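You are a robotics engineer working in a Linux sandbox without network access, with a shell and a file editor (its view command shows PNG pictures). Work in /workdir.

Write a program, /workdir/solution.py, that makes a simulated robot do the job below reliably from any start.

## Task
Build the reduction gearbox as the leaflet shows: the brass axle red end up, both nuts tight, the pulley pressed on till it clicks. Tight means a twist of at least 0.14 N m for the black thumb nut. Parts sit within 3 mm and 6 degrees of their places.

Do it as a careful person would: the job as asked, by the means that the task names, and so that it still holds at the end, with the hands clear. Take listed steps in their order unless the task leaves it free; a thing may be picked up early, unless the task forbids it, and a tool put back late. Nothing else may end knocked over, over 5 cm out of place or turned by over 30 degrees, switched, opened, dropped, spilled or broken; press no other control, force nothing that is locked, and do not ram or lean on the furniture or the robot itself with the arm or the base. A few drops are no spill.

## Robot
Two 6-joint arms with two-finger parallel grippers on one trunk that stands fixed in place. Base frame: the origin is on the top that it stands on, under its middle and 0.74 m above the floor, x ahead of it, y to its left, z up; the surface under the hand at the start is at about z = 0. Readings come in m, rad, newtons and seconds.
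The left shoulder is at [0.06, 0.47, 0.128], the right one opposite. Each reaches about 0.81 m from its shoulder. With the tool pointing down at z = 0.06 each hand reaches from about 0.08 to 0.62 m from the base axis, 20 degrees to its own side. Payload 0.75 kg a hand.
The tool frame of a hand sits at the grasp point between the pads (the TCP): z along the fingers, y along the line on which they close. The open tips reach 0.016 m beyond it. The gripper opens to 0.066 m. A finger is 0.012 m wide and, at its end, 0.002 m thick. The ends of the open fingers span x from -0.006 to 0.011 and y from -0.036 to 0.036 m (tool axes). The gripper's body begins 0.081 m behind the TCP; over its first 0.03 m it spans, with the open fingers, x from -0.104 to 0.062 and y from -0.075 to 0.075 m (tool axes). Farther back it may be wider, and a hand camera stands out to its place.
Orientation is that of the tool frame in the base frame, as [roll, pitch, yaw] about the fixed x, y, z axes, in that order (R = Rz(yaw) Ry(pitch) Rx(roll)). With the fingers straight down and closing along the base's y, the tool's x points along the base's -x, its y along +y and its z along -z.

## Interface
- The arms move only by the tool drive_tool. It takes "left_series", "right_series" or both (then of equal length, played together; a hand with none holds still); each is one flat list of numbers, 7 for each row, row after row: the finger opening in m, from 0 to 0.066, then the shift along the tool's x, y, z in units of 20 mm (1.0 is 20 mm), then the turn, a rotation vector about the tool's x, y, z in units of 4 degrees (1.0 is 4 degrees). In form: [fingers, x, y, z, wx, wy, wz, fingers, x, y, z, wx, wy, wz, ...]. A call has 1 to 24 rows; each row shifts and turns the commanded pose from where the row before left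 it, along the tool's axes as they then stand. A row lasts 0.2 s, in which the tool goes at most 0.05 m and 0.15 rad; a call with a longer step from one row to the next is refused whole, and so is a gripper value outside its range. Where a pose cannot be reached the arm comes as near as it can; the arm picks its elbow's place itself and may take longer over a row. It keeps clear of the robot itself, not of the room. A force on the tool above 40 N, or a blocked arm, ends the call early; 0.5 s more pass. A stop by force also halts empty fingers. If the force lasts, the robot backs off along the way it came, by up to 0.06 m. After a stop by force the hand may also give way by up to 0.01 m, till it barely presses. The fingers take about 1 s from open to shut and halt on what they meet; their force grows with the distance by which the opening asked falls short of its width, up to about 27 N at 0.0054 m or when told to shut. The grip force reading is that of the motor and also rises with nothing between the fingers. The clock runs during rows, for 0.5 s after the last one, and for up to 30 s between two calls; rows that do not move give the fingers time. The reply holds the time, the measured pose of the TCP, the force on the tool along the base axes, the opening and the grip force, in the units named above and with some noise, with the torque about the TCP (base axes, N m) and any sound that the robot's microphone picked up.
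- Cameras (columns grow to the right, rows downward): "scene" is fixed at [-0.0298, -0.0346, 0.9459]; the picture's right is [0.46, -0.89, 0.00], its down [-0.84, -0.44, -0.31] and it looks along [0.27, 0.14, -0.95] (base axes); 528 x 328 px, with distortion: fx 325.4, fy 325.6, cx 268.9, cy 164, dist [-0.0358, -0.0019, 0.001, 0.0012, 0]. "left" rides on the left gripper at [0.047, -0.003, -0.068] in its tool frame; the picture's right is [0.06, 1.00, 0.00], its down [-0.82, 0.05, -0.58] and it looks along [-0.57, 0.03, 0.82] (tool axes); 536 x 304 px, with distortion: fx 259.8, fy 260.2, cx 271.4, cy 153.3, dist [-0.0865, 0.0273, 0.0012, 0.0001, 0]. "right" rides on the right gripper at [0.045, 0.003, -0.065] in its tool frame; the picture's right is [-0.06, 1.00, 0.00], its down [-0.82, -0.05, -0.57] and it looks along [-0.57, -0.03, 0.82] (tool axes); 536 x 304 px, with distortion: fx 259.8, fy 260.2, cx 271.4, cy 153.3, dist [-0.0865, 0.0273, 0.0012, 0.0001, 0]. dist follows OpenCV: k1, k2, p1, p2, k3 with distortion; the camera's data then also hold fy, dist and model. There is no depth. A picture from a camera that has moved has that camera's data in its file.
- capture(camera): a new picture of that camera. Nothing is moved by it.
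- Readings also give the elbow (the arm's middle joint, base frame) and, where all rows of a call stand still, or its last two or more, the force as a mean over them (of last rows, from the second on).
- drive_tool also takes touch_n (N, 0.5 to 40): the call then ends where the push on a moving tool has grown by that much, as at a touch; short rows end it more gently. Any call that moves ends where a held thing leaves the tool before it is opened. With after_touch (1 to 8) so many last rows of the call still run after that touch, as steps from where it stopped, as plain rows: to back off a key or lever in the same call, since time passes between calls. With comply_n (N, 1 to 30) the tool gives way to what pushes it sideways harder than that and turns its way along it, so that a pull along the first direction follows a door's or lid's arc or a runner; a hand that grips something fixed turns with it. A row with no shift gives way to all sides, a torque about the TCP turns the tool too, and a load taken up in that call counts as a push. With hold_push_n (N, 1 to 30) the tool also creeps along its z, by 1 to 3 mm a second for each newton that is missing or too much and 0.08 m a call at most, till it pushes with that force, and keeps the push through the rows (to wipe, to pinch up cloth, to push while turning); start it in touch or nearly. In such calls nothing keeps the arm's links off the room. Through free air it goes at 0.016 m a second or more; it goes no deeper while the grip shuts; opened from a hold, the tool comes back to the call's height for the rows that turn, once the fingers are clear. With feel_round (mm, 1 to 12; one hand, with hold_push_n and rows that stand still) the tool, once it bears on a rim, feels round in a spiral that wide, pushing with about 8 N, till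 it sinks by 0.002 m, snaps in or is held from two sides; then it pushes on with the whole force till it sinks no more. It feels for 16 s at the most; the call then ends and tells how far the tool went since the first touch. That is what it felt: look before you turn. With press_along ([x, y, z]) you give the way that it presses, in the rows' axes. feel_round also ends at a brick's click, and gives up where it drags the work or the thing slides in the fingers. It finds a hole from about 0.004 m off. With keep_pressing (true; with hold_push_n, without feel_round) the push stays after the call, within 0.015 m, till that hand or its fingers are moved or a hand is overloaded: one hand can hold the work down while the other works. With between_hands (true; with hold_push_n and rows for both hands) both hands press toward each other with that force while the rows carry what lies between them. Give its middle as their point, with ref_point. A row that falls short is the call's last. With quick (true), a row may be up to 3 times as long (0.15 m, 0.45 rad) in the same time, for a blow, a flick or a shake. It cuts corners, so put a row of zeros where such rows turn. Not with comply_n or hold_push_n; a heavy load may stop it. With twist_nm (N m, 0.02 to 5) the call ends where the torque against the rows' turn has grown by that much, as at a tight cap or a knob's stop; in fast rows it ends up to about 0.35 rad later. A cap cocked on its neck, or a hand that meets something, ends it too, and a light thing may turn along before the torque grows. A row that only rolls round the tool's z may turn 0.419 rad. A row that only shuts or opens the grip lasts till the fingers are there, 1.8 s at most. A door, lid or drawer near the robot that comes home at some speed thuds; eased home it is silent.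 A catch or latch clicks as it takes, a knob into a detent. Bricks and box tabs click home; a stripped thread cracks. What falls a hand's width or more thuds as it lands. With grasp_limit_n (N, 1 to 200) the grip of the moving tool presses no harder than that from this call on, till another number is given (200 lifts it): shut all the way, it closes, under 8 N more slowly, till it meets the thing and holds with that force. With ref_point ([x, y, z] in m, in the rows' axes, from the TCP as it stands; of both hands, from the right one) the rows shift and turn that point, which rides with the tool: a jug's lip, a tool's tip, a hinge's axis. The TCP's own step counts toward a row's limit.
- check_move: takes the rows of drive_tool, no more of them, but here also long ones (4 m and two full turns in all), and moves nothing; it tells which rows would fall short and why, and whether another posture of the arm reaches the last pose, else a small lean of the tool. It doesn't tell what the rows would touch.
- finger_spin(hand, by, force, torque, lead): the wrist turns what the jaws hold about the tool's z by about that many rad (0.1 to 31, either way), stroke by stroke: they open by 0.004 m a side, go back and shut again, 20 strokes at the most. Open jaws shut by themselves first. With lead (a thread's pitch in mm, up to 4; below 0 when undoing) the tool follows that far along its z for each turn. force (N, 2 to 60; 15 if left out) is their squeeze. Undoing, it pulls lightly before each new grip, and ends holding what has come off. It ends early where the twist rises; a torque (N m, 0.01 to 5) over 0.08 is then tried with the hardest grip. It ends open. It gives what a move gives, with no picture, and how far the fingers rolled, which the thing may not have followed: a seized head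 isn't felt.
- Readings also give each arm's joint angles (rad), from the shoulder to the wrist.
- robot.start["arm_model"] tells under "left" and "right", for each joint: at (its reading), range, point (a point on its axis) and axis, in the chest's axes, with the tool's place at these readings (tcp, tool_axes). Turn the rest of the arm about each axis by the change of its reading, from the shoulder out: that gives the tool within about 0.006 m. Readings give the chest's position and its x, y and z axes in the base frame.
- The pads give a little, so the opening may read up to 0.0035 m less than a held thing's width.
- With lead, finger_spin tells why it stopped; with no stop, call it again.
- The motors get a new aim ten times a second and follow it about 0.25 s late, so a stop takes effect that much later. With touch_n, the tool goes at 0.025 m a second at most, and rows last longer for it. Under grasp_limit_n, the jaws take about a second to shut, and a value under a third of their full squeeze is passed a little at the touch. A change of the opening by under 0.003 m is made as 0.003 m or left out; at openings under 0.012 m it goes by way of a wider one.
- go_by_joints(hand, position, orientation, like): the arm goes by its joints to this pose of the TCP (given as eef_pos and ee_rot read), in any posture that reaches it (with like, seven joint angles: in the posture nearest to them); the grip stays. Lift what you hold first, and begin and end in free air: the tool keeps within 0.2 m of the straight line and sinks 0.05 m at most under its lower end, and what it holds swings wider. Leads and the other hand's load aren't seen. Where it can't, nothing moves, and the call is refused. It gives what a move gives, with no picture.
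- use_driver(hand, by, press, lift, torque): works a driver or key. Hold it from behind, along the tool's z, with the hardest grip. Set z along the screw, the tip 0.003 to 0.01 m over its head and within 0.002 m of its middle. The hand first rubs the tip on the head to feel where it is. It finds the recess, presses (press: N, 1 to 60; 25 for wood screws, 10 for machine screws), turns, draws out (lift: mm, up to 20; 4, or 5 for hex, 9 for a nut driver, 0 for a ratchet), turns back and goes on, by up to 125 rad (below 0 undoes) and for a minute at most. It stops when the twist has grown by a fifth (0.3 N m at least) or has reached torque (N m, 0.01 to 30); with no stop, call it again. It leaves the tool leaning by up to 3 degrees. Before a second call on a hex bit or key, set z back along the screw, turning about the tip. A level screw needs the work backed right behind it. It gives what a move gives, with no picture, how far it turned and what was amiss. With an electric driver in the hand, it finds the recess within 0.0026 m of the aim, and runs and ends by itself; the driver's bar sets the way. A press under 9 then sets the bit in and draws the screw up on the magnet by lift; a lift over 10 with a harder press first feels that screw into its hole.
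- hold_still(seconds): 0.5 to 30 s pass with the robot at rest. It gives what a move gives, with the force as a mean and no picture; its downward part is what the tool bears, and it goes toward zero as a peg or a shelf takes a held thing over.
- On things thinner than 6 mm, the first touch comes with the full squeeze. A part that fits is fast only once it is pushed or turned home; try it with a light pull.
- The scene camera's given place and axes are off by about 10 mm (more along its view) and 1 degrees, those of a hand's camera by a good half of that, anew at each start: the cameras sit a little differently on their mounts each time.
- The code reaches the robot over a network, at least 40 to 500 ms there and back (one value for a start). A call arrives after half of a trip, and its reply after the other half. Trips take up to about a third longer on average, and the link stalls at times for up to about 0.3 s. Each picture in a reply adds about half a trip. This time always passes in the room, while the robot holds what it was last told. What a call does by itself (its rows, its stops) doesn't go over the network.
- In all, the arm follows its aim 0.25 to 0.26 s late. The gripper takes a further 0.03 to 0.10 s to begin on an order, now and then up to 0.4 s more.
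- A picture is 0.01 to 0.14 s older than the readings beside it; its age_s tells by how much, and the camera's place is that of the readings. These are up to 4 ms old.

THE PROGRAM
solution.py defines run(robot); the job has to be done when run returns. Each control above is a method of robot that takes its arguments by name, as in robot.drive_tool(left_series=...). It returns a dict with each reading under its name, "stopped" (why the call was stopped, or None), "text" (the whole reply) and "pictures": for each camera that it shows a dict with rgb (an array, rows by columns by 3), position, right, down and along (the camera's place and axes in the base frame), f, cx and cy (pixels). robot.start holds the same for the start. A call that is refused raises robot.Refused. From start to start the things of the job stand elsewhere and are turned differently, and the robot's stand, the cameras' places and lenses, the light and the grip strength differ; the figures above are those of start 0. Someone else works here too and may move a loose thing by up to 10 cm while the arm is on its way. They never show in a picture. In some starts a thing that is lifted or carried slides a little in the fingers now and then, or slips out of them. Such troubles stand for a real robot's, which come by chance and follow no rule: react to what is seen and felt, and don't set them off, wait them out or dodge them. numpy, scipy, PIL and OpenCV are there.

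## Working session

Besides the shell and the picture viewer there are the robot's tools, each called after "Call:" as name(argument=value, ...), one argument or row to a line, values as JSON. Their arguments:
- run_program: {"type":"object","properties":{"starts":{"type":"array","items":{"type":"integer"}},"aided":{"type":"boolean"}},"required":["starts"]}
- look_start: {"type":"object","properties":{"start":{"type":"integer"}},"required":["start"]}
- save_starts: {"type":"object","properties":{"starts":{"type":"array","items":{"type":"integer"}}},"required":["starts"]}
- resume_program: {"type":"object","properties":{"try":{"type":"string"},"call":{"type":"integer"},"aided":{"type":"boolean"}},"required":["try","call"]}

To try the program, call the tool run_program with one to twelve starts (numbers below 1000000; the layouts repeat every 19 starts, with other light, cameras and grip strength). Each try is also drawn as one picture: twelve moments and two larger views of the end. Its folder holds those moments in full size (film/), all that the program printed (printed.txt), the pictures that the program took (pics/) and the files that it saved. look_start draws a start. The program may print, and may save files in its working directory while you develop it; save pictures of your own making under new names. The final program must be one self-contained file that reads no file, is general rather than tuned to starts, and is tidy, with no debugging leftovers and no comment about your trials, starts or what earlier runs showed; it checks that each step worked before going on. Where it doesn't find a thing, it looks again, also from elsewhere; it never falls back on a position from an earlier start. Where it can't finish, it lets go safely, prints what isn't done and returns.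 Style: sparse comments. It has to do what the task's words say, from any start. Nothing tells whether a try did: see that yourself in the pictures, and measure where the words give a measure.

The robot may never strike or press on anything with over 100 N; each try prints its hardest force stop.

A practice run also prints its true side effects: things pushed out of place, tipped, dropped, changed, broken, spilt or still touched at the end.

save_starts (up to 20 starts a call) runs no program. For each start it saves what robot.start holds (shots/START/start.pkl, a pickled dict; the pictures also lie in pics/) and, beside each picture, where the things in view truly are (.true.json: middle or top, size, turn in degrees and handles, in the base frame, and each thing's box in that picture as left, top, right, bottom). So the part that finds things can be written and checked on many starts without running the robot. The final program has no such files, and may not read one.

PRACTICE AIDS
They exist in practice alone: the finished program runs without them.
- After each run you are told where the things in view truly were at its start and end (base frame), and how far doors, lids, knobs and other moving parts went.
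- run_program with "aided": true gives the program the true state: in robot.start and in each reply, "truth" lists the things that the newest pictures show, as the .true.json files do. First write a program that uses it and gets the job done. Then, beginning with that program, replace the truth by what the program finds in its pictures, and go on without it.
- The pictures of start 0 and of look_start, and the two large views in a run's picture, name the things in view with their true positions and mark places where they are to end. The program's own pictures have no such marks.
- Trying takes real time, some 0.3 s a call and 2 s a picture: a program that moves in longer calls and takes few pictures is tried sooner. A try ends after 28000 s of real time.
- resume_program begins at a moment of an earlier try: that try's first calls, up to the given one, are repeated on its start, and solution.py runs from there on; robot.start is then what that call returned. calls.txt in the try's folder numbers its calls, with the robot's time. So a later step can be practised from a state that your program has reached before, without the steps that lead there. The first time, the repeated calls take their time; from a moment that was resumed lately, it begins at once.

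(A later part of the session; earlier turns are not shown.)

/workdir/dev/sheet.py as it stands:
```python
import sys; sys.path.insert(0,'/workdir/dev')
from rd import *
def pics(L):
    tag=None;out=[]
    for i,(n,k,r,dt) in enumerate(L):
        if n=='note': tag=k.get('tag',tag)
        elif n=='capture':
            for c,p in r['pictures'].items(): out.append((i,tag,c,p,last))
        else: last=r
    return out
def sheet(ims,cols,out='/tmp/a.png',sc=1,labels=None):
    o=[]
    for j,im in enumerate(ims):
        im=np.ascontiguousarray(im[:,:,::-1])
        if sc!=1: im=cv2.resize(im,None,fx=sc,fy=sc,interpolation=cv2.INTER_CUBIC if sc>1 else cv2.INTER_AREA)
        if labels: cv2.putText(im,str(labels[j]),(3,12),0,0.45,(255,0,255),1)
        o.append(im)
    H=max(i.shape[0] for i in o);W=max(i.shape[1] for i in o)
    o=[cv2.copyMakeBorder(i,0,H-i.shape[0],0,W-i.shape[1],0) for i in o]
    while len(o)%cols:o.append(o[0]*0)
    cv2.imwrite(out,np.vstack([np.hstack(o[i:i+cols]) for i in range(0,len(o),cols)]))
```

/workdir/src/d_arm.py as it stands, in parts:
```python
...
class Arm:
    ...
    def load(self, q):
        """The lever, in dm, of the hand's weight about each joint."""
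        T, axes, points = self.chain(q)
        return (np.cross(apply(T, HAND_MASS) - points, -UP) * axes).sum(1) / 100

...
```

```bash
cd /workdir; cat src/d_arm.py src/f_world.py; cat dev/log.py
```

```text
# ---------------------------------------------------------------- arms

JOINTS = [0, 1, 3, 4, 5, 6]
FINE = [1, 3, 4, 5]
OPEN = 66.


class Arm:
    """One arm. Joint values q are the motors' readings; pose(q) is where the tool truly is."""

    def __init__(self, robot, side):
        self.robot, self.side = robot, side
        start = robot.start
        model = start['arm_model'][side]
        points = np.array(model['point']) * 1000
        self.shoulder = points[1] + np.array(start['chest position']) * 1000
        upper = points[3] - points[1]
        self.upper, self.fore = norm(upper), norm(points[5] - points[3])
        self.hand = norm(np.array(model['tcp']) * 1000 - points[5])
        self.bend = asin(np.cross(model['axis'][1], UP) @ upper / self.upper) - model['at'][1]
        self.mirror = np.sign(model['axis'][0][2])
        self.signs = np.array([self.mirror, 1, 1, self.mirror, 1, self.mirror])
        self.low, self.high = np.array(model['range'])[JOINTS].T
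        self.errors, self.offset = np.zeros(len(ERROR_PRIOR)), np.eye(4)
        self.band, self.sag = np.ones(6), np.zeros(6)
        self.grip, self.heard = OPEN, ''
        self.read(start)
        self.aim = self.q.copy()
        self.told_mount = inv(self.chain(self.q)[0]) @ camera_pose(start['pictures'][side])
        self.mount = self.told_mount

    def chain(self, q):
        """The tool's frame, and each joint's axis and a point on it."""
        R1 = rot(0, 0, q[0])
        elbow = self.shoulder + R1 @ [sin(q[1] + self.bend), 0, cos(q[1] + self.bend)] * self.upper
        R3 = R1 @ rot(0, q[1] + q[2] - pi / 2, 0)
        wrist = elbow + R3[:, 0] * self.fore
        R4 = R3 @ rot(q[3], 0, 0)
        R = R4 @ rot(0, q[4] + pi / 2, 0) @ rot(0, 0, q[5])
        axes = np.array([UP, R1[:, 1], R1[:, 1], R3[:, 0], R4[:, 1], R[:, 2]])
        points = np.array([self.shoulder, self.shoulder, elbow, wrist, wrist, wrist])
        return frame(R, wrist + R[:, 2] * self.hand), axes, points

    def solve(self, T):
        d = T[:3, 3] - T[:3, 2] * self.hand - self.shoulder
        span = min(norm(d), self.upper + self.fore - 0.01)
        inner = acos((self.upper ** 2 + span ** 2 - self.fore ** 2) / (2 * self.upper * span))
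        outer = acos((span ** 2 - self.upper ** 2 - self.fore ** 2) / (2 * self.upper * self.fore))
        q = [atan2(d[1], d[0]), atan2(hypot(d[0], d[1]), d[2]) - inner - self.bend, outer + self.bend]
        W = (rot(0, 0, q[0]) @ rot(0, q[1] + q[2] - pi / 2, 0)).T @ T[:3, :3] @ rot(0, -pi / 2, 0)
        return np.array(q + [atan2(W[1, 0], -W[2, 0]), acos(np.clip(W[0, 0], -1, 1)), atan2(W[0, 1], W[0, 2])])

    def jacobian(self, q, point=None):
        T, axes, points = self.chain(q)
        point = T[:3, 3] if point is None else point
        return np.vstack([np.cross(axes, point - points).T, axes.T])

    def load(self, q):
        """The lever, in dm, of the hand's weight about each joint."""
        T, axes, points = self.chain(q)
        return (np.cross(apply(T, HAND_MASS) - points, -UP) * axes).sum(1) / 100

    def error_terms(self, q):
        """How zero offsets, give under the arm's weight and play turn each joint."""
        load = self.load(q)
        return np.hstack([np.eye(6), np.diag(load - [0, 4.5, 2.8, 0, 0, 0])[:, 1:5],
                          np.diag(np.tanh(load * 15))[:, 3:5]])

    def wobble(self, q):
        """Covariance of the hand's twist in the room that no calibration explains."""
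        J, A = self.jacobian(q, np.zeros(3)), adjoint(self.chain(q)[0])
        return J @ np.diag(JOINT_WOBBLE ** 2) @ J.T + A @ spread_of(.25, .25, .25, .05, .05, .05) @ A.T

    def links(self, q):
        return q + self.error_terms(q) @ self.errors

    def pose(self, q=None):
        return self.chain(self.links(self.q if q is None else q))[0] @ self.offset

    def joints(self, T):
        q = self.solve(T @ inv(self.offset))
        return q - self.error_terms(q - self.errors[:6]) @ self.errors

    def read(self, reply):
        side = self.side
        self.reply = reply
        q = np.array(reply[side + '_joint angles'])[JOINTS] * self.signs
        J, miss = self.jacobian(q)[:3], np.array(reply[side + '_eef_pos']) * 1000 - self.chain(q)[0][:3, 3]
        self.q = q + J.T @ np.linalg.solve(J @ J.T + np.eye(3) * 150 ** 2, miss)
        self.gap = reply[side + '_finger_gap'] * 1000
        self.heard += reply.get('heard', '')
        self.force = np.array(reply.get(side + '_mean force', reply[side + '_wrist_force']))

    def rows(self, aims):
        series, last = [], self.chain(self.aim)[0]
        for aim in aims:
            T = self.chain(aim)[0]
            step = untwist(inv(last) @ T)
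            series += [self.grip / 1000, *(step[:3] / 20), *(step[3:] / radians(4))]
            last = T
        return {self.side + '_series': [float(value) for value in series]}

    def send(self, aims, **options):
        """Plays a list of joint aims, one row each, and tells whether it got to the end."""
        for first in range(0, len(aims), 24):
            batch = aims[first:first + 24]
            self.read(self.robot.drive_tool(**self.rows(batch), **options))
            stopped, short = self.reply['stopped'] or '', 'out of reach' in self.reply['text']
            self.aim = self.q.copy() if stopped or short else batch[-1]
            if 'left the tool' in stopped:
                raise Trouble('the part slipped out of the fingers')
            if short:
                raise Trouble(f'the {self.side} hand fell short of its aim')
            if stopped:
                return False
        return True

    def cramped(self, T):
        """Whether the hand is so near the robot's body that the robot may not take it there."""
        return norm(apply(T, [0, 0, -90]) - [*self.shoulder[:2], 100]) < 200 or norm(T[:2, 3]) < 125

    def admits(self, T, spare):
        """Asks the robot whether the hand can come down to T, with some room to spare."""
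        body = min(self.shoulder[:2], np.zeros(2), key=lambda centre: norm(centre - T[:2, 3])) - T[:2, 3]
        T = shift(*body * spare / norm(body), 0) @ T
        start, end = (frame(M[:3, :3], (*M[:2, 3], 200)) for M in (self.pose(), T))
        path = [self.joints(start), *self.line(end, 40, self.joints(start))[::-6][::-1], self.joints(T)]
        return 'fall short' not in self.robot.check_move(**self.rows(path))['text']

    def squeeze(self, T):
        """The cost of a pose's nearness to the robot's body."""
        for spare, cost in ((0, np.inf), (4, 4), (8, 1.5)):
            if self.cramped(T) and not self.admits(T, spare):
                return cost
        return 0

    def lead(self, q, way):
        """The aim that brings the joints to q against their sag and friction, when they come that way."""
        load = abs(self.load(q))
        sag = SAG + SAG_BY_LOAD * load + self.sag
        return q - sag + way * self.band * (FRICTION + FRICTION_BY_LOAD * load)

    def ways(self, path):
        """For each point of a joint path, the way that each joint last went; 0 for one that has stayed."""
        last, way = self.q, np.zeros(6)
        for q in path:
            moves = abs(q - last) > LEAST_MOVE
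            way, last = np.where(moves, np.sign(q - last), way), np.where(moves, q, last)
            yield way

    def track(self, path, learn=True):
        """Follows a joint path. Each aim leads its joint by the friction, and at the end lets off."""
        ways = list(self.ways(path))
        aims = list(map(self.lead, path, ways))
        waits = 2 if len(path) > 1 and abs(path[-1] - path[-2]).max() > 0.02 else 1
        done = self.send(self.spaced(aims + aims[-1:] * waits + [self.lead(path[-1], 0)]))
        if done and learn:
            miss = np.clip(self.q - path[-1], -0.008, 0.008) * abs(ways[-1])
            self.sag += 0.5 * miss
            self.band = np.clip(self.band - 0.15 * miss * ways[-1] / (FRICTION + 3 * FRICTION_BY_LOAD), 0.4, 2)
        return done

    def nudged(self, q, T, point):
        """Joint values near q that put a point of the tool where T has it, by the shoulder's pitch and the wrist."""
        q = q.copy()
        for _ in range(3):
            P = self.pose(q)
            miss = np.r_[apply(T, point) - apply(P, point), rotvec(T[:3, :3] @ P[:3, :3].T)[2]]
            q[FINE] += np.linalg.solve(self.jacobian(q, apply(P, point))[np.ix_([0, 1, 2, 5], FINE)], miss)
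        return q

    def finely(self, T, point, tilt=1.):
        """Joint values for a small move. The base and the elbow stick and jerk, so they stay up to that tilt."""
        q = self.nudged(self.q, T, point)
        return q if norm(untwist(inv(T) @ self.pose(q))[3:]) < radians(tilt) else self.joints(T)

    def press(self, poses, point, force):
        """Leads the tool through poses that lie close together, while a point of it bears down with a force."""
        path = [self.finely(poses[0], point, 1.8)]
        for T in poses[1:]:
            path.append(self.nudged(path[-1], T, point))
        give = -self.jacobian(path[0], apply(poses[0], point))[2] * force / STIFFNESS
        aims = [self.lead(q, np.r_[way[0], np.sign(give[1]), way[2:]]) + give for q, way in zip(path, self.ways(path))]
        return self.send(self.spaced(aims + aims[-1:] * 2))

    def ease(self):
        """Stops pressing, and stays."""
        self.send(self.spaced([self.lead(self.q, 0)]))

    def spaced(self, aims):
        out, last = [], self.aim
        for aim in aims:
            step = untwist(inv(self.chain(last)[0]) @ self.chain(aim)[0])
            n = int(max(norm(step[:3]) / 42, norm(step[3:]) / 0.135, abs(aim - last).max() / 0.2)) + 1
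            out += [last + (aim - last) * (i + 1) / n for i in range(n)]
            last = aim
        return out

    def line(self, T, step, start=None):
        """Joint path on which the tool goes straight and turns evenly."""
        q0, q1 = self.q if start is None else start, self.joints(T)
        A, B = self.chain(q0)[0], self.chain(q1)[0]
        spin = q1[5] - q0[5]
        n = int(max(norm(B[:3, 3] - A[:3, 3]) / step, abs(q1 - q0).max() / 0.13)) + 1
        path = []
        for t in np.arange(1, n + 1) / n:
            z = A[:3, 2] * (1 - t) + B[:3, 2] * t
            z /= norm(z)
            y = np.cross(z, [1, 0, 0])
            y /= norm(y)
            q = self.solve(frame(np.c_[np.cross(y, z), y, z], A[:3, 3] * (1 - t) + B[:3, 3] * t))
            path.append(np.r_[q[:5], q0[5] + spin * t])
        return path

    def go(self, T, step=30., learn=True):
        return self.track(self.line(T, step), learn)

    def look(self):
        return View(self.robot.capture(camera=self.side)['pictures'][self.side], self)

    def polar(self, radius, inward, lean, height):
        yaw = -radians(inward) * np.sign(self.shoulder[1])
        return frame(tool_down(yaw, radians(lean)), (*self.shoulder[:2] + [radius * cos(yaw), radius * sin(yaw)], height))

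    def fingers(self, gap, **options):
        self.grip = gap
        self.send([self.aim], **options)

    def roll(self, angle, pace=0.4, **options):
        """Turns the last joint alone, by pace in each row."""
        n = int(abs(angle) / pace) + 1
        return self.send([self.aim + np.eye(6)[5] * angle * (i + 1) / n for i in range(n)], **options)

    def sync(self):
        """Gives the arm an absolute aim at the place where it stands."""
        aim = self.lead(self.q, 0)
        T = self.chain(aim)[0]
        with suppress(self.robot.Refused):
            self.read(self.robot.go_by_joints(
                hand=self.side, position=(T[:3, 3] / 1000).tolist(),
                orientation=Rotation.from_matrix(T[:3, :3]).as_euler('xyz').tolist(),
                like=np.insert(aim * self.signs, 2, 0).tolist()))
            self.aim = aim


FRICTION, FRICTION_BY_LOAD = np.array([[4, 2, 3.5, 2.5, 3, 4], [0, 2.6, 2, 0, 0, 0]]) / 1000
SAG, SAG_BY_LOAD = np.array([[0, -4, 0, 0, -1, 0], [0, 5, 3.5, 0, 0, 0]]) / 1000
LEAST_MOVE = np.array([1, 2.5, 1, 1, 1, 1]) / 1000
STIFFNESS = np.array([160, 320, 320, 70, 70, 70]) * 1000.
JOINT_WOBBLE = np.radians([0.07, 0.07, 0.07, 0.2, 0.15, 0.15])
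OFFSET_PRIOR = spread_of(0.6, 0.6, 1.5, 0.25, 0.25, 0.25)
HAND_MASS = np.array([-10., 0., -110.])
ERROR_PRIOR = np.radians([0.7, 0.7, 0.7, 2.5, 2.5, 3., .1, .1, .5, .5, .2, .2])


def camera_pose(picture):
    U, _, V = np.linalg.svd(np.array([picture['right'], picture['down'], picture['along']]).T)
    return frame(U @ V, np.array(picture['position']) * 1000)



# ---------------------------------------------------------------- the table

# Survey poses round a shoulder: radius, degrees toward the other arm, degrees of lean.
SURVEY = [(150, -10, -18), (205, 35, -27), (205, 80, -27), (300, 85, -10), (300, 57, -10), (300, 28, -10),
          (300, 0, -10), (420, 15, 0), (450, 35, 0), (500, 52, 5), (470, 68, 0)]
LOOSE = {'rack': 1, 'green gear': 1, 'yellow gear': 1, 'pulley': 1, 'white gear': 1, 'thumb nut': 2, 'short collar': 1,
         'long collar': 1, 'motor': 1}
REST_HEIGHT, BED_HEIGHT = 12., 22.
ON_TABLE = spread_of(4, 4, 0.1, 0.1, 0.1, 4)


def own_axes(spread, pose, axes=np.eye(4)):
    """A twist's covariance, given along axes, in the frame of pose."""
    A = adjoint(inv(pose) @ axes)
    return A @ spread @ A.T


def level(pose, floor):
    return flat(*pose[:2, 3], heading(pose), floor)


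def apart(a, b):
    return norm(a[:2, 3] - b[:2, 3])


def sight(view, shape, floor=0., doubt=1., others=(), most=3):
    """Likely places of a shape in a picture, the best first, as (merit, fit).

    doubt tells how many times worse than a calibrated one the camera's pose is known.
    """
    found = []
    proposals = view.proposals(shape, floor, view.eye + 200 * view.camera[:3, 2], 300, most, others)
    if shape.radius > 40 and len(shape.paint) == 1:
        proposals += [(colour, pose @ flat(0, 0, pi)) for colour, pose in proposals]
    for colour, pose in proposals:
        if view.outline(shape, pose, others)[1] < (0.7 if shape.round else 0.35):
            continue
        spread = ON_TABLE + own_axes(spread_of(1.5, 1.5, 1.5, 0.3, 0.3, 0.3), pose, view.camera) * doubt ** 2
        fit = view.match(shape, pose, (5, 5, 0), spread, others)
        if shape.radius > 40:
            fit = view.fit(shape, pose, spread, others, fit.pose, (8, 6, 4, 3, 2, 1.5) if doubt > 2 else (3, 2, 1.5))
        if fit.seen > (0.8 if shape.round else 0.4):
            found.append((fit.support * min(1., 0.5 + 0.7 * colour), fit))
    return sorted(found, key=lambda pair: -pair[0])


def gather(views, kind, floor, doubt, least, taken=()):
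    """Groups the sightings of a kind by place. Gives (thing, sightings), the best attested first."""
    groups, tolerance = [], 10 * doubt
    found = [(merit, view, fit) for view in views for merit, fit in sight(view, SHAPES[kind], floor, doubt)]
    for merit, view, fit in sorted(found, key=lambda item: -item[0]):
        pose = level(fit.pose, floor)
        if merit < least or any(thing.covers(pose) for thing in taken):
            continue
        for group in groups:
            thing = group[1]
            if apart(thing.pose, pose) < tolerance and (thing.shape.round or abs(heading(inv(pose) @ thing.pose)) < 0.3):
                break
        else:
            group = [0., Thing(kind, pose), []]
            groups.append(group)
        group[0] += (merit - least + 0.05) * fit.seen
        group[2].append((view, group[1], fit))
    return [group[1:] for group in sorted(groups, key=lambda group: -group[0])]


# ---------------------------------------------------------------- planning

@lru_cache(None)
def hand_points(gap):
    """Points on the fingers, and on the gripper's body with its camera."""
    levels = np.arange(TIP, -70, -6.)
    back, front, thick = (np.interp(-levels, [-TIP, 20, 45, 70], values)
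                          for values in ([-4, -15, -24, -30], [10, 16, 27, 30], [2, 20, 33, 40]))
    fingers = np.vstack([np.c_[back + (front - back) * u, side * (gap / 2 + thick * v), levels] for side in (-1, 1)
                         for u, v in ((0, 0), (1, 0), (0, .5), (1, .5), (0, 1), (.5, 1), (1, 1))])
    wide = 42 + gap / 2
    body = np.vstack([grid(np.linspace(-104, 62, 12), [-25, 0, 25], [-81, -111, -150]),
                      grid([-30, 0, 30], np.linspace(-wide, wide, 9), [-81, -111]),
                      grid([64], [-21, 0, 21], [-56]), grid([80], [-21, 21], [-75])])
    return fingers, body


TIP = 18.
TRUNK = Shape(cores=[(0, 52, 0, 110), (0, 18, 0, 900)])
ARM_FOOT = Shape(cores=[(0, 95, 0, 20), (0, 55, 0, 170)])
REST = Shape(blocks=[(62, 13, 0, REST_HEIGHT)])


class Room:
    """What is known of the things round the robot."""

    def __init__(self, arms):
        self.things, self.mishaps = [], []
        self.fixtures = [(TRUNK, np.eye(4))] + [(ARM_FOOT, flat(*arm.shoulder[:2])) for arm in arms]
        self.leaflet, self.wall = np.inf, max(arm.shoulder[1] for arm in arms) + 25

    def furnish(self, bridge):
        """The bridge's rest, the leaflet behind it and the wall on the left keep their places to one another."""
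        self.fixtures.append((REST, level(bridge.pose, 0)))
        self.leaflet, self.wall = bridge.pose[0, 3] + 75, max(self.wall, bridge.pose[1, 3] + 545)

    def all(self, kind):
        return [thing for thing in self.things if thing.kind == kind]

    def known(self, *but):
        return [thing for thing in self.things if thing not in but and not thing.lost]

    def near(self, thing):
        return [other for other in self.known(thing) if apart(other.pose, thing.pose) < 160 + other.shape.radius]

    def clearance(self, points, but=(), fixtures_only=False):
        centre = points.mean(0)
        spread = norm(points - centre, axis=1).max() + 40
        solids = self.fixtures + [(thing.shape, thing.pose) for thing in self.known(*but) if not fixtures_only]
        return min([40.] + [shape.distance(apply(inv(pose), points)).min() for shape, pose in solids
                            if norm(pose[:2, 3] - centre[:2]) < spread + shape.radius
                            and points[:, 2].min() < pose[2, 3] + shape.height + 40])

    def strain(self, arm, T):
        """How awkward a pose is for the arm's joints; infinite where it is out of reach."""
        q = arm.joints(T)
        if q[2] < 0.5 or q[2] > 2.7 or abs(q[3]) > 1.2 or q[4] < 0.4 or (np.minimum(q - arm.low, arm.high - q) < 0.1).any():
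            return np.inf
        return ((max(0, 1.15 - q[2]) / 0.35) ** 2 + 0.4 * q[3] ** 2 + 0.03 * q[5] ** 2 + max(0, q[4] - 1.9) * 5
                + arm.cramped(T))

    def risk(self, arm, T, gap, but=()):
        """How near the hand comes to things; infinite where it would touch."""
        fingers, body = (apply(T, points) for points in hand_points(gap))
        _, _, joints = arm.chain(arm.joints(T))
        forearm = np.linspace(joints[2], joints[3], 12)
        margins = np.array([self.clearance(fingers, but) - 1, min(self.clearance(body, but), body[:, 2].min()) - 4,
                            self.clearance(forearm, but, True) - 36, self.wall - joints[2, 1]])
        if margins.min() < 0:
            return np.inf
        points = np.vstack([fingers, body])
        beyond = (points[:, 0] - self.leaflet - 0.45 * points[:, 2])[points[:, 2] < 280].max(initial=-99)
        return 3 * max(0, 1 - margins[0] / 8) ** 2 + 3 * max(0, 1 - margins[1] / 25) ** 2 + (max(0, beyond + 10) / 15) ** 2

    def best_pose(self, arm, poses, gap, but=(), rises=(0.,)):
        """The cheapest of (cost, pose) pairs that the arm reaches freely, also when raised by rises.

        A pose like one at which something went wrong costs more.
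        """
        poses = [(cost + 2 * sum(apart(T, M) < 30 and np.trace(T[:3, :3].T @ M[:3, :3]) > 2.95 for M in self.mishaps), T)
                 for cost, T in poses]
        rated = [(cost + max(self.strain(arm, shift(0, 0, rise) @ T) for rise in (rises[0], rises[-1])), T)
                 for cost, T in poses]
        best = np.inf, None
        for cost, T in sorted(rated, key=lambda pair: pair[0]):
            if cost >= best[0]:
                break
            cost += max(self.risk(arm, shift(0, 0, rise) @ T, gap, but) for rise in rises)
            if cost < best[0] and (cost := cost + arm.squeeze(T)) < best[0]:
                best = cost, T
        return best

import pickle as _pk, time as _tm, os as _os
np.set_printoptions(suppress=True,linewidth=250,precision=1)
_LOG=[None,0]
def sounds(arm):
    return [l for l in arm.reply['text'].split('\n') if l and not l.startswith(('left','right','chest','clock','stops so'))] or ''
def trace(*a,view=None,fits=()):
    tag=f'[{_LOG[0].n}]' if _LOG[0] else ''
    print(tag,*[f'{x:.2f}' if isinstance(x,(float,np.floating)) else x for x in a],flush=True)
    if view is not None and _LOG[0]:
        im=cv2.resize(view.rgb,None,fx=2,fy=2,interpolation=cv2.INTER_CUBIC) if getattr(view,'im',None) is None else view.im
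        for shape,pose,others in fits:
            e=view.outline(shape,pose,others)[0]
            for u in view.project(apply(inv(view.camera)@pose,e[:,:3])): cv2.circle(im,(int((u[0]+.5)*2),int((u[1]+.5)*2)),1,(255,0,255),-1)
        view.im=im; cv2.imwrite(f'v{_LOG[0].n:04d}.jpg',im[:,:,::-1])
class Logged:
    def __init__(self, robot):
        self._r=robot; self.start=robot.start; self.Refused=robot.Refused; self.last_truth=[]
        self._f=open('log.pkl','wb'); self.n=0; self.t0=_tm.time(); _LOG[0]=self
        self._put('start',{},robot.start,0)
    def _put(self,name,k,r,dt):
        q=dict(r)
        if q.get('pictures'):
            self.last_truth=q.get('truth') or []
            q['pictures']={c:dict(p,rgb=None,png=cv2.imencode('.png',p['rgb'])[1].tobytes()) for c,p in q['pictures'].items()}
        _pk.dump((name,k,q,dt),self._f); self._f.flush()
    def __getattr__(self,name):
        def call(**k):
            if _tm.time()-self.t0>LIMIT: raise SystemExit('dev time limit')
            t=_tm.time(); r=getattr(self._r,name)(**k); self.n+=1
            self._put(name,k,r,_tm.time()-t); return r
        return call

_NAMES={'gearbox bed':'bed','pinion motor':'motor','short steel axle':'steel axle','long output axle':'brass axle','white nylon gear':'white gear','yellow nylon gear':'yellow gear','green nylon gear':'green gear','black thumb nut':'thumb nut','output pulley':'pulley'}
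def true_of(kind,pose):
    c=[t for t in _LOG[0].last_truth if _NAMES.get(t['name'],t['name'])==kind]
    if not c: return None
    t=min(c,key=lambda t:norm(np.array(t['centre'][:2])*1000-pose[:2,3]))
    return f"{[round(1000*v) for v in t['centre'][:2]]} foot {t['foot_top_z'][0]*1000:.0f} tilt {t['tilt']}"
class _P(_pk.Pickler):
    def persistent_id(s,o):
        if isinstance(o,Logged): return ('robot',)
        if isinstance(o,type) and globals().get(o.__name__) is o and o.__module__==__name__: return ('cls',o.__name__)
        if isinstance(o,View): return ('view',[v is o for v in _JOB[0].views].index(True))
        if isinstance(o,(Shape,Tipped)):
            for k,v in SHAPES.items():
                if v is o: return ('shape',k)
            for k,v in globals().items():
                if v is o: return ('cls',k)
class _U(_pk.Unpickler):
    def persistent_load(s,p): return None if p[0]=='view' else _LOG[0] if p[0]=='robot' else SHAPES[p[1]] if p[0]=='shape' else globals()[p[1]]
def sample(tag,view,kind,pose,others):
    with open('samples.pkl','ab') as f: _pk.dump((_LOG[0].n,tag,kind,pose,[(t.kind,t.pose) for t in others]),f)
def checkpoint(job,tag,**k):
    job.ck=dict(k,tag=tag); _JOB[0]=job
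    if not _os.path.exists('views.pkl'):
        _pk.dump([dict(side=v.arm.side,png=cv2.imencode('.png',v.rgb)[1],**{n:getattr(v,n) for n in ('gap','q','focal','centre','lens','size')}) for v in job.views],open('views.pkl','wb'))
    with open(f'ck_{_LOG[0].n:04d}_{tag}.pkl','wb') as f: _P(f).dump(job)
_JOB=[None]
def restore_views(job,folder):
    job.views=[]
    for d in _pk.load(open(folder+'/views.pkl','rb')):
        v=View.__new__(View); v.__dict__.update(d); v.rgb=cv2.imdecode(d['png'],1); v.arm=[a for a in job.arms if a.side==d['side']][0]; v.prepare(); job.views.append(v)
LIMIT,RESUME=9000,None
def run(robot):
    robot=Logged(robot)
    if RESUME:
        import glob
        robot.n=RESUME[1]
        job=_U(open(sorted(glob.glob(f'/workdir/runs/{RESUME[0]}/ck_{RESUME[1]:04d}_*.pkl'))[-1],'rb')).load()
        restore_views(job,f'/workdir/runs/{RESUME[0]}')
    else:
        job=Job(robot); job.survey()
    try: main(job)
    except (Trouble,Impasse) as e: trace('GAVE UP',e); job.withdraw()
    finally: print('.'*1500)
def main(job):
    job.build(); job.withdraw(); trace('ALL DONE', job.arm.reply['clock'], _tm.time()-_LOG[0].t0)
```

```bash
cd /workdir; sed -n 1,70p runs/031_start10/printed.txt | cut -c1-420
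```

```text
[73] calib right [ 1.2  0.8 -0.8 -1.8 -1.5 -2.  -0.  -0.  -0.1 -0.1 -0.  -0. ] [ 0.5 -0.1 -1.4 -0.1 -0.  -0. ]
[73] calib left [-0.7  0.5 -0.4  3.1  0.3 -0.9 -0.1 -0.  -0.   0.1 -0.  -0. ] [ 0.4  0.4 -1.1  0.3  0.  -0. ]
[73]   found bed [259.8 -58.3] 15
[73]   found bridge plate [368.2 -46.2] 11
[73]   found rack [180.8 237.5] 3
[73]   found green gear [366.5 116.8] 5
[73]   found yellow gear [429.  -30.6] 9
[73]   found pulley [ 255.6 -276.3] 5
[73]   found white gear [ 158.9 -147.3] 6
[73]   found thumb nut [140.  -20.3] 6
[73]   found thumb nut [192.  138.6] 3
[73]   found short collar [257.3 140.6] 10
[73]   found long collar [68.4 84.1] 11
[73]   found motor [108.7 165.8] 4
[73]   found steel axle [180.5 275.5] 0
[73]   found steel axle [180.8 237.5] 0
[73]   found brass axle [181.1 199.5] 0
[73] === plan Step(kind='motor', x=-55.0, seat=6, low=15.5, mouth=22) motor 5.32 left lean 16.00 [-1.5 -0.1  2.4  0.2  0.5 -0.6]
motor: the left hand was stopped: stopped in row 2 (left hand): the arm was blocked (upper arm on something outside); the commanded pose is now the measured one
[78] TROUBLE the left hand was stopped: stopped in row 2 (left hand): the arm was blocked (upper arm on something outside); the commanded pose is now the measured one ['the left upper arm leant on something, up to 47 N', 'hardest press of base, trunk or arm so far: 46 N', 'stopped in row 2 (left hand): the arm was blocked (upper arm on something outside); the commanded pose is now the measured one']
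[82] === plan Step(kind='motor', x=-55.0, seat=6, low=15.5, mouth=22) motor 5.22 left lean 16.00 [-1.5 -0.1  2.4  0.2  0.5 -0.6]
motor: the left hand was stopped: stopped in row 3 (left hand): the arm was blocked; the commanded pose is now the measured one
[83] TROUBLE the left hand was stopped: stopped in row 3 (left hand): the arm was blocked; the commanded pose is now the measured one ['the left upper arm leant on something, up to 27 N', 'hardest press of base, trunk or arm so far: 46 N', 'stopped in row 3 (left hand): the arm was blocked; the commanded pose is now the measured one']
[87] === plan Step(kind='motor', x=-55.0, seat=6, low=15.5, mouth=22) motor 5.22 left lean 16.00 [-1.5 -0.1  2.4  0.2  0.5 -0.6]
motor: the left hand was stopped: stopped in row 3 (left hand): the arm was blocked (upper arm on something outside); the commanded pose is now the measured one
[88] TROUBLE the left hand was stopped: stopped in row 3 (left hand): the arm was blocked (upper arm on something outside); the commanded pose is now the measured one ['the left upper arm leant on something, up to 15 N', 'hardest press of base, trunk or arm so far: 46 N', 'stopped in row 3 (left hand): the arm was blocked (upper arm on something outside); the commanded pose is now the measured one']
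[92] === plan Step(kind='motor', x=-55.0, seat=6, low=15.5, mouth=22) motor 5.22 left lean 16.00 [-1.5 -0.1  2.4  0.2  0.5 -0.6]
motor: the left hand was stopped: stopped in row 3 (left hand): the arm was blocked; the commanded pose is now the measured one
[93] TROUBLE the left hand was stopped: stopped in row 3 (left hand): the arm was blocked; the commanded pose is now the measured one ['the left upper arm leant on something, up to 24 N', 'hardest press of base, trunk or arm so far: 46 N', 'stopped in row 3 (left hand): the arm was blocked; the commanded pose is now the measured one']
[97] === plan Step(kind='motor', x=-55.0, seat=6, low=15.5, mouth=22) motor 5.22 left lean 16.00 [-1.5 -0.1  2.4  0.2  0.5 -0.6]
motor: the left hand was stopped: stopped in row 3 (left hand): the arm was blocked (upper arm on something outside); the commanded pose is now the measured one
[100] TROUBLE the left hand was stopped: stopped in row 3 (left hand): the arm was blocked (upper arm on something outside); the commanded pose is now the measured one ['the left upper arm leant on something, up to 41 N', 'hardest press of base, trunk or arm so far: 46 N', 'stopped in row 3 (left hand): the arm was blocked (upper arm on something outside); the commanded pose is now the measured one']
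[104] === plan Step(kind='motor', x=-55.0, seat=6, low=15.5, mouth=22) motor 5.22 left lean 16.00 [-1.5 -0.1  2.4  0.2  0.5 -0.6]
motor: the left hand was stopped: stopped in row 5 (left hand): the arm was blocked; the commanded pose is now the measured one
[107] TROUBLE the left hand was stopped: stopped in row 5 (left hand): the arm was blocked; the commanded pose is now the measured one ['the left upper arm leant on something, up to 20 N', 'hardest press of base, trunk or arm so far: 46 N', 'stopped in row 5 (left hand): the arm was blocked; the commanded pose is now the measured one']
[111] === plan Step(kind='motor', x=-55.0, seat=6, low=15.5, mouth=22) motor 5.22 left lean 16.00 [-1.5 -0.1  2.4  0.2  0.5 -0.6]
[116] sees motor 0.63 1.00 [ 0.  -1.1  0.1 -0.2  0.2 -0.5] in tool [  7.8   0.1 133.7] true [107, 164] foot 0 tilt 0
[118] settled 0 [-1.   0.3 -0.4] [-0.6  0.4 -1.5]
[119] sees motor 0.77 1.00 [-0.3 -0.2 -0.2 -0.   0.1 15.6] in tool [16.7  0.8 63.8] true [107, 164] foot 0 tilt 0
[120] settled 0 [-0.5  0.3 -0.6] [-0.5  0.9 -0.4]
[121] sees motor 0.82 1.00 [-0.1 -0.2 -0.4 -0.2  0.  -0. ] in tool [ 8.   0.8 32. ] true [107, 164] foot 0 tilt 0
[122] settled 0 [-0.7 -0.4 -0.1] [ 0.9 -0.6 -0.4]
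[123] sees motor 0.81 1.00 [ 0.2 -0.2 -0.6 -0.1 -0.   0. ] in tool [ 7.2  1.4 28. ] true [107, 164] foot 0 tilt 0
[124] shut 22.40 33.10 [ 0.2  0.7 -0.1]
[126] held 22.40 0.77 0.86 moved [ 0.3 -0.1  0.1] up [-15.7   0.1] est [108.8 165.3  31.7] true [107, 165] foot 32 tilt 1
[126] === deliver 3.11 15.50 [-1.3  0.8  0.9 -0.   1.1 -0.1]
[131] held 22.40 0.75 0.86 moved [ 0.   0.1 -0.1] up [-15.5   0.1] est [ 252.1 -112.7   98.6] true [249, -116] foot 98 tilt 1
[131] bed 0.92 0.19 [-0.4  0.8  0.6  0.2  0.3  0. ] at [258.9 -58.5   0.6] true [256, -61] foot 0 tilt 0
[134] bed 0.85 0.74 [-0.2 -0.6  0.9 -0.2  0.1  0.1] at [259.4 -58.8   0.9] true [256, -61] foot 0 tilt 0
[137] held 22.40 0.78 0.86 moved [ 0.  -0.  -0.1] up [-15.4   0.1] est [ 251.5 -112.8   98.9] true [248, -116] foot 99 tilt 1
[137] bed 0.91 0.18 [ 0.4  0.7  0.7  0.2  0.2 -0.1] at [258.8 -58.3   0.7] true [256, -61] foot 0 tilt 0
[139] held 22.40 0.76 0.87 moved [ 0.4  0.  -0.3] up [-15.7   0.1] est [ 250.6 -113.2   40.9] true [248, -116] foot 41 tilt 0
[139] bed 0.70 0.27 [ 0.2  0.1  0.5 -0.1 -0.1 -0. ] at [258.7 -58.    1.2] true [256, -61] foot 0 tilt 0
[141] held 22.40 0.72 0.87 moved [ 0.   0.1 -0.1] up [-15.6   0. ] est [ 250.5 -114.4   33. ] true [248, -117] foot 33 tilt 0
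[141] bed 0.68 0.28 [-0.2  0.  -0.4 -0.  -0.  -0. ] at [258.6 -58.2   0.7] true [256, -61] foot 0 tilt 0
[141] hover [0. 0.] [-1.8 -0.3  9.8]
[142] hover [0. 0.] [-0.4 -0.2  8.8]
[143] hover [0. 0.] [-0.9 -0.1  8.8]
[144] hover [0. 0.] [ 0.7 -0.1  8.5]
[146]   bear 4 0 to 21 [ 0.8  0.3 19.5] [ 0.8 -1.   1.6] ['hardest press of base, trunk or arm so far: 46 N']
[147]   bear 4 0 to 16.98 [ 0.5 -0.2 16.2] [ 0.8 -1.4  1.7] ['hardest press of base, trunk or arm so far: 46 N']
[155] bed 0.80 0.87 [-0.7 -0.7  0.9 -0.1  0.   0.2] at [259.2 -58.9   0.9] true [256, -61] foot 0 tilt 0
[155] inspect motor 0.39 0.71 [-0.   0.3  0.4] or 0.64 [-0.3  0.5  9.5] true [249, -116] foot 15 tilt 5
[159] bed 0.77 0.28 [ 0.7  0.9  0.4  0.2  0.3 -0. ] at [258.4 -58.1   1.3] true [256, -61] foot 0 tilt 0
[162] settled 1 [-0.2  0.1  1.2] [ 0.4  0.4 -0.8]
[165] settled 2 [ 0.4 -0.2 -0.2] [ 2.1 -3.3  0. ]
[167] push 4 [ 0.6  1.5 10. ] [ 0.1 -0.3  0.9] ['hardest press of base, trunk or arm so far: 46 N']
[168] push 4 [ 0.3 -0.4  7.4] [-0.4  0.1  2.9] ['hardest press of base, trunk or arm so far: 46 N']
[169] push 4 [1.2 1.5 1.3] [-1.2  2.9  2.5] ['hardest press of base, trunk or arm so far: 46 N']
[170] push 4 [ 0.1  0.9 -1.3] [-1.9  4.1  4.5] ['hardest press of base, trunk or arm so far: 46 N']
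```

View /workdir/runs/031_start10/film.png

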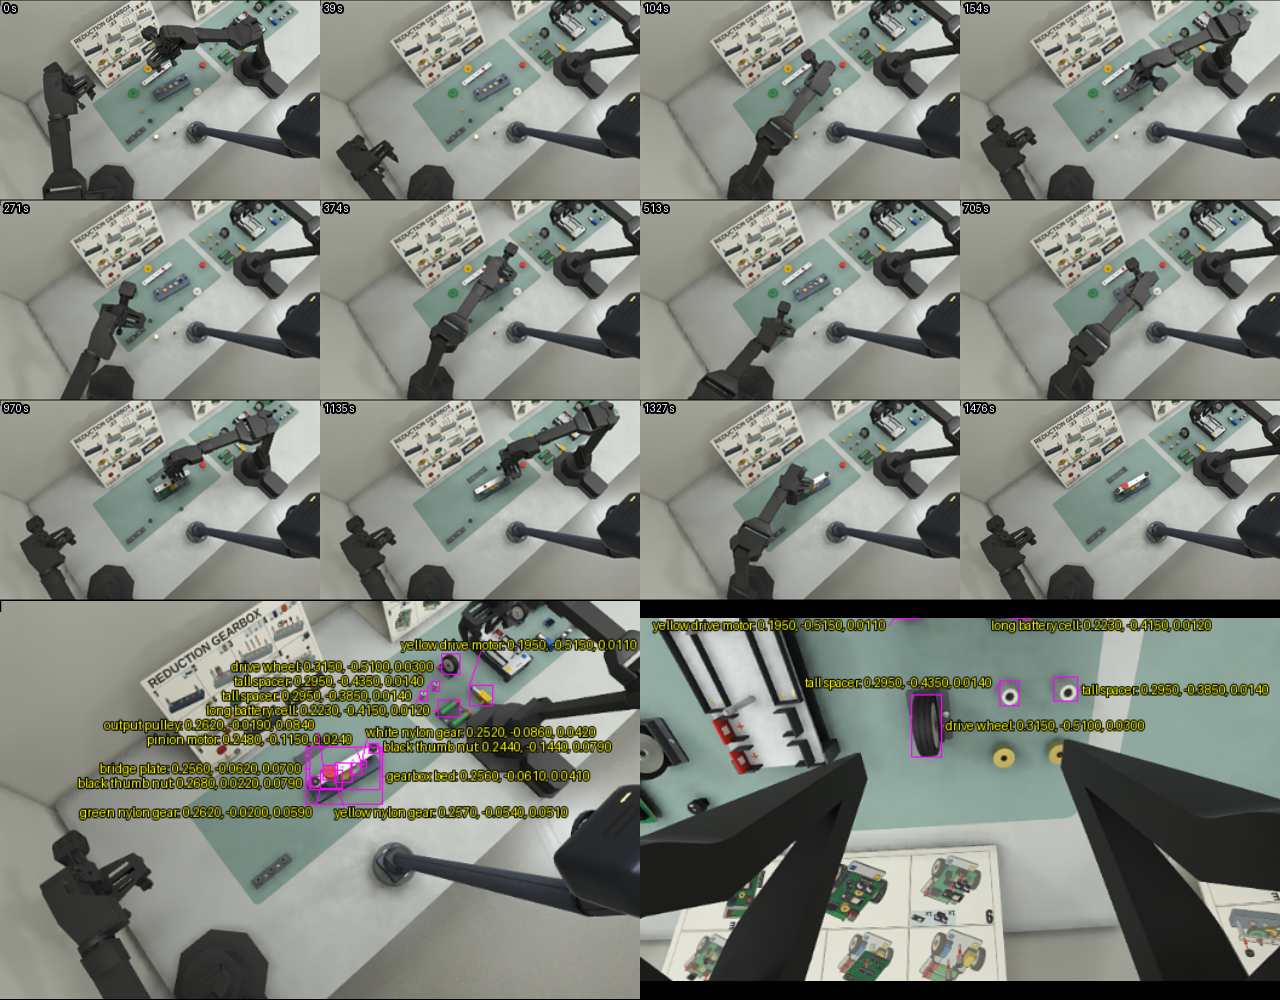

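```bash
cd /workdir; cat dev/calls.py; cat dev/env.py | head -60; python - <<'E'
import pickle,glob,numpy as np
np.set_printoptions(precision=3,suppress=True,linewidth=200)
def calls(r):
    f=open(f'/workdir/runs/{r}/log.pkl','rb')
    while True:
        try: yield pickle.load(f)
        except Exception: return
for i,(n,k,q,dt) in enumerate(calls('031_start10')):
    if 74<=i<=118 and n!='check_move' and 'left_elbow' in q: print(i,n,np.array(q['left_elbow']),np.array(q['left_eef_pos']),np.array(q['left_joint angles']),(q.get('stopped') or '')[:40])
    if i>120: break
E
```

```text
import sys; exec(open('/workdir/dev/env.py').read())
L=load(sys.argv[1]+'/'); a,b=int(sys.argv[2]),int(sys.argv[3])
for i in range(a,min(b+1,len(L))):
    n,k,r,dt=L[i]
    side='left' if 'left_series' in k or k.get('camera')=='left' or k.get('hand')=='left' else 'right'
    s=k.get(side+'_series'); 
    ex=[l for l in r['text'].split('\n') if l and not l.startswith(('left','right','chest','clock','stops so'))]
    mx=''
    if s:
        s=np.array(s).reshape(-1,7); mx=f"rows {len(s)} maxstep {norm(s[:,1:4],axis=1).max()*20:.0f}mm {norm(s[:,4:],axis=1).max()*4:.1f}deg f={s[-1,0]*1000:.0f}"
    print(i,n,side,mx,{x:y for x,y in k.items() if 'series' not in x and x not in('camera','hand','like','position','orientation')},'t=%.1f'%r.get('clock',-1),np.array(r.get(side+'_eef_pos',[0,0,0]))*1000,'gap %.1f'%(r.get(side+'_finger_gap',0)*1000),'gf',r.get(side+'_grip_force'),r.get(side+'_wrist_force'),r.get('stopped'),str(ex)[:200] if n!='capture' else '')
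import sys,glob,os; sys.path.insert(0,'/workdir/dev')
from sheet import *
for _f in sorted(glob.glob('/workdir/src/*.py')): exec(compile(open(_f).read(),_f,'exec'))
np.set_printoptions(suppress=True,linewidth=200,precision=2)
class FakeRobot:
    def __init__(s,st): s.start=st
    def check_move(s,**k): return {'text':'ok'}
def setup(L):
    R=FakeRobot(L[0][2]); arms={s:Arm(R,s) for s in('left','right')}
    for s,a in arms.items():
        a.mount=View(R.start['pictures'][s],a).fit_mount()[0]
    return R,arms
def views(L,arms,tags=None):
    o={}
    for i,tag,c,p,last in pics(L):
        if c in arms and (tags is None or tag in tags):
            arms[c].read(last); o[i]=View(p,arms[c]); o[i].tag=tag; o[i].idx=i
    return o
NAMES={'gearbox bed':'bed','pinion motor':'motor','short steel axle':'steel axle','long output axle':'brass axle','white nylon gear':'white gear','yellow nylon gear':'yellow gear','green nylon gear':'green gear','black thumb nut':'thumb nut','output pulley':'pulley'}
def truth(L):
    o=[]
    for e in L:
        for t in e[2].get('truth') or []:
            k=NAMES.get(t['name'],t['name'])
            if k in SHAPES and not any(u.kind==k and norm(u.pose[:2,3]-np.array(t['centre'][:2])*1000)<5 for u in o):
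                o.append(Thing(k,flat(t['centre'][0]*1000,t['centre'][1]*1000,radians(t['yaw']),t['foot_top_z'][0]*1000)))
    b=[u for u in o if u.kind=='brass axle']
    if b: o.append(Thing('rack',flat(b[0].pose[0,3],b[0].pose[1,3]+38,-pi/2)))
    return o
def overlay(v,items,sc=2,mask=True,crop=None):
    im=cv2.resize(v.rgb,None,fx=sc,fy=sc,interpolation=cv2.INTER_CUBIC)
    if mask:
        for c in cv2.findContours(v.free.copy(),cv2.RETR_LIST,cv2.CHAIN_APPROX_NONE)[0]: cv2.polylines(im,[((c+.5)*sc).astype(np.int32)],True,(0,255,0),1)
    for shape,pose,others in items:
        e=v.outline(shape,pose,others)[0]
        for u in v.project(apply(inv(v.camera)@pose,e[:,:3])): cv2.circle(im,(int((u[0]+.5)*sc),int((u[1]+.5)*sc)),1,(255,0,255),-1)
    if crop is not None:
        u=(v.project(apply(inv(v.camera),crop[0]))*sc).astype(int);w=crop[1]
        im=cv2.copyMakeBorder(im,w,w,w,w,0);u=u.clip(0,np.array(im.shape[1::-1])-2*w);im=im[u[1]:u[1]+2*w,u[0]:u[0]+2*w]
    return im
def sight_truth(V,T,reach,minsup=0.55,kinds=None):
    S=[]
    for v in V.values():
        v.prepare()
        for t in T:
            if t.kind in('steel axle','brass axle') or (kinds and t.kind not in kinds): continue
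            d=norm(t.pose[:3,3]-v.eye);oth=[u for u in T if u is not t and norm(u.pose[:3,3]-t.pose[:3,3])<150]
            if d>420 or v.outline(t.shape,t.pose,oth)[1]<(0.9 if t.shape.round else 0.45): continue
            p=t.pose
            if reach>8: p=v.search(t.shape,p,(reach,reach,0),2,oth,np.radians([-4,0,4]))
            turns=np.arange(6)/6*2*pi/t.shape.teeth[0] if t.shape.teeth else (0,)
            p=v.search(t.shape,p,(4,4,0),0.6,oth,turns)
            A=adjoint(inv(p)@v.camera)
            sp=A@(spread_of(8,8,8,3,3,3) if reach>8 else spread_of(1.5,1.5,1.5,.4,.4,.4))@A.T+spread_of(3,3,.1,.1,.1,3)
            f=v.fit(t.shape,p,sp,oth,reaches=(8,6,4,3,2,1.5) if reach>8 else (3,2,1.5))
            if f.support>minsup: S.append((v,t,f))
    return S
def calib_truth(run,tags=None):
    L=load(run);R,arms=setup(L);V=views(L,arms,tags);T=truth(L)
    for t in T: t.true=t.pose.copy()
74 drive_tool [-0.034  0.47   0.419] [0.268 0.46  0.221] [-0.002 -0.508  0.     2.075  0.049  1.564 -0.002] 
75 drive_tool [-0.034  0.47   0.419] [0.268 0.46  0.221] [-0.002 -0.508  0.     2.075  0.049  1.564 -0.002] 
76 drive_tool [0.012 0.503 0.428] [0.253 0.323 0.24 ] [ 0.604 -0.387  0.     1.922  0.054  1.604  0.6  ] 
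77 drive_tool [-0.029  0.516  0.417] [0.26  0.323 0.238] [ 0.482 -0.531  0.     2.061  0.192  1.379 -0.572] 
78 drive_tool [-0.029  0.516  0.417] [0.259 0.326 0.229] [ 0.482 -0.529  0.     2.086  0.182  1.365 -0.531] stopped in row 2 (left hand): the arm wa
79 drive_tool [-0.029  0.516  0.417] [0.259 0.326 0.23 ] [ 0.482 -0.529  0.     2.086  0.183  1.367 -0.532] 
80 drive_tool [-0.029  0.516  0.417] [0.261 0.323 0.245] [ 0.482 -0.529  0.     2.037  0.187  1.395 -0.538] 
81 go_by_joints [-0.029  0.516  0.417] [0.261 0.323 0.245] [ 0.48  -0.529  0.     2.037  0.188  1.395 -0.539] 
82 drive_tool [-0.029  0.516  0.417] [0.261 0.323 0.245] [ 0.48  -0.529  0.     2.037  0.188  1.395 -0.539] 
83 drive_tool [-0.018  0.516  0.42 ] [0.266 0.313 0.249] [ 0.531 -0.497  0.     2.002  0.161  1.389 -0.454] stopped in row 3 (left hand): the arm wa
84 drive_tool [-0.019  0.516  0.42 ] [0.266 0.313 0.249] [ 0.525 -0.499  0.     2.002  0.164  1.389 -0.456] 
85 drive_tool [-0.02   0.516  0.42 ] [0.265 0.315 0.261] [ 0.517 -0.503  0.     1.967  0.169  1.426 -0.459] 
86 go_by_joints [-0.021  0.516  0.419] [0.266 0.315 0.261] [ 0.515 -0.504  0.     1.967  0.173  1.424 -0.461] 
87 drive_tool [-0.021  0.516  0.419] [0.266 0.315 0.261] [ 0.515 -0.504  0.     1.967  0.173  1.424 -0.461] 
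88 drive_tool [-0.016  0.516  0.421] [0.265 0.31  0.262] [ 0.543 -0.492  0.     1.957  0.157  1.426 -0.426] stopped in row 3 (left hand): the arm wa
89 drive_tool [-0.017  0.516  0.42 ] [0.265 0.311 0.261] [ 0.539 -0.496  0.     1.96   0.159  1.426 -0.428] 
90 drive_tool [-0.018  0.516  0.42 ] [0.265 0.312 0.273] [ 0.529 -0.497  0.     1.923  0.168  1.461 -0.431] 
91 go_by_joints [-0.018  0.516  0.42 ] [0.265 0.312 0.273] [ 0.527 -0.497  0.     1.923  0.169  1.459 -0.431] 
92 drive_tool [-0.018  0.516  0.42 ] [0.265 0.312 0.273] [ 0.527 -0.497  0.     1.923  0.169  1.459 -0.431] 
93 drive_tool [-0.009  0.515  0.423] [0.265 0.299 0.278] [ 0.583 -0.469  0.     1.887  0.15   1.464 -0.36 ] stopped in row 3 (left hand): the arm wa
94 drive_tool [-0.009  0.515  0.422] [0.265 0.299 0.278] [ 0.581 -0.469  0.     1.887  0.152  1.464 -0.361] 
95 drive_tool [-0.01   0.516  0.422] [0.263 0.301 0.289] [ 0.576 -0.475  0.     1.854  0.155  1.496 -0.361] 
96 go_by_joints [-0.011  0.516  0.422] [0.263 0.301 0.289] [ 0.576 -0.475  0.     1.854  0.155  1.496 -0.363] 
97 drive_tool [-0.011  0.516  0.422] [0.263 0.301 0.289] [ 0.576 -0.475  0.     1.854  0.155  1.496 -0.363] 
98 drive_tool [0.024 0.506 0.43 ] [0.253 0.245 0.307] [ 0.796 -0.363  0.     1.703  0.098  1.524 -0.15 ] 
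99 drive_tool [0.024 0.506 0.43 ] [0.253 0.245 0.309] [ 0.784 -0.363  0.     1.7    0.12   1.527 -0.257] 
100 drive_tool [0.019 0.518 0.427] [0.233 0.239 0.28 ] [ 0.869 -0.403  0.     1.826  0.086  1.445 -0.131] stopped in row 3 (left hand): the arm wa
101 drive_tool [0.019 0.518 0.427] [0.232 0.239 0.281] [ 0.869 -0.403  0.     1.826  0.089  1.445 -0.133] 
102 drive_tool [0.019 0.518 0.427] [0.233 0.237 0.298] [ 0.869 -0.403  0.     1.77   0.094  1.475 -0.136] 
103 go_by_joints [0.019 0.518 0.427] [0.233 0.237 0.298] [ 0.867 -0.403  0.     1.77   0.094  1.475 -0.136] 
104 drive_tool [0.019 0.518 0.427] [0.233 0.237 0.299] [ 0.867 -0.403  0.     1.77   0.094  1.475 -0.136] 
105 drive_tool [0.042 0.492 0.433] [0.253 0.213 0.319] [ 0.869 -0.29   0.     1.602  0.094  1.527 -0.133] 
106 drive_tool [0.045 0.488 0.433] [0.254 0.212 0.32 ] [ 0.869 -0.274  0.     1.58   0.094  1.552 -0.176] 
107 drive_tool [0.033 0.522 0.428] [0.193 0.206 0.247] [ 1.089 -0.387  0.     1.922  0.026  1.333  0.093] stopped in row 5 (left hand): the arm wa
108 drive_tool [0.033 0.522 0.428] [0.193 0.206 0.247] [ 1.087 -0.387  0.     1.922  0.028  1.333  0.093] 
109 drive_tool [0.033 0.522 0.428] [0.195 0.203 0.264] [ 1.082 -0.387  0.     1.871  0.031  1.365  0.089] 
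110 go_by_joints [0.033 0.522 0.428] [0.195 0.203 0.264] [ 1.082 -0.387  0.     1.871  0.031  1.361  0.089] 
111 drive_tool [0.033 0.522 0.428] [0.195 0.203 0.264] [ 1.082 -0.387  0.     1.871  0.031  1.361  0.089] 
112 drive_tool [0.048 0.485 0.433] [0.255 0.196 0.284] [ 0.904 -0.26   0.     1.691  0.084  1.414 -0.089] 
113 drive_tool [0.05  0.483 0.433] [0.254 0.194 0.284] [ 0.909 -0.25   0.     1.681  0.086  1.428 -0.145] 
114 drive_tool [0.058 0.524 0.429] [0.089 0.193 0.133] [ 1.534 -0.372  0.     2.299 -0.113  0.963  0.564] 
115 drive_tool [0.058 0.52  0.43 ] [0.089 0.193 0.129] [ 1.534 -0.361  0.     2.3   -0.113  0.96   0.567] 
117 drive_tool [0.058 0.52  0.43 ] [0.089 0.193 0.129] [ 1.534 -0.361  0.     2.3   -0.113  0.956  0.567] 
118 drive_tool [0.061 0.456 0.434] [0.104 0.166 0.065] [ 1.484 -0.152  0.     2.349 -0.136  0.696  0.56 ] 
```

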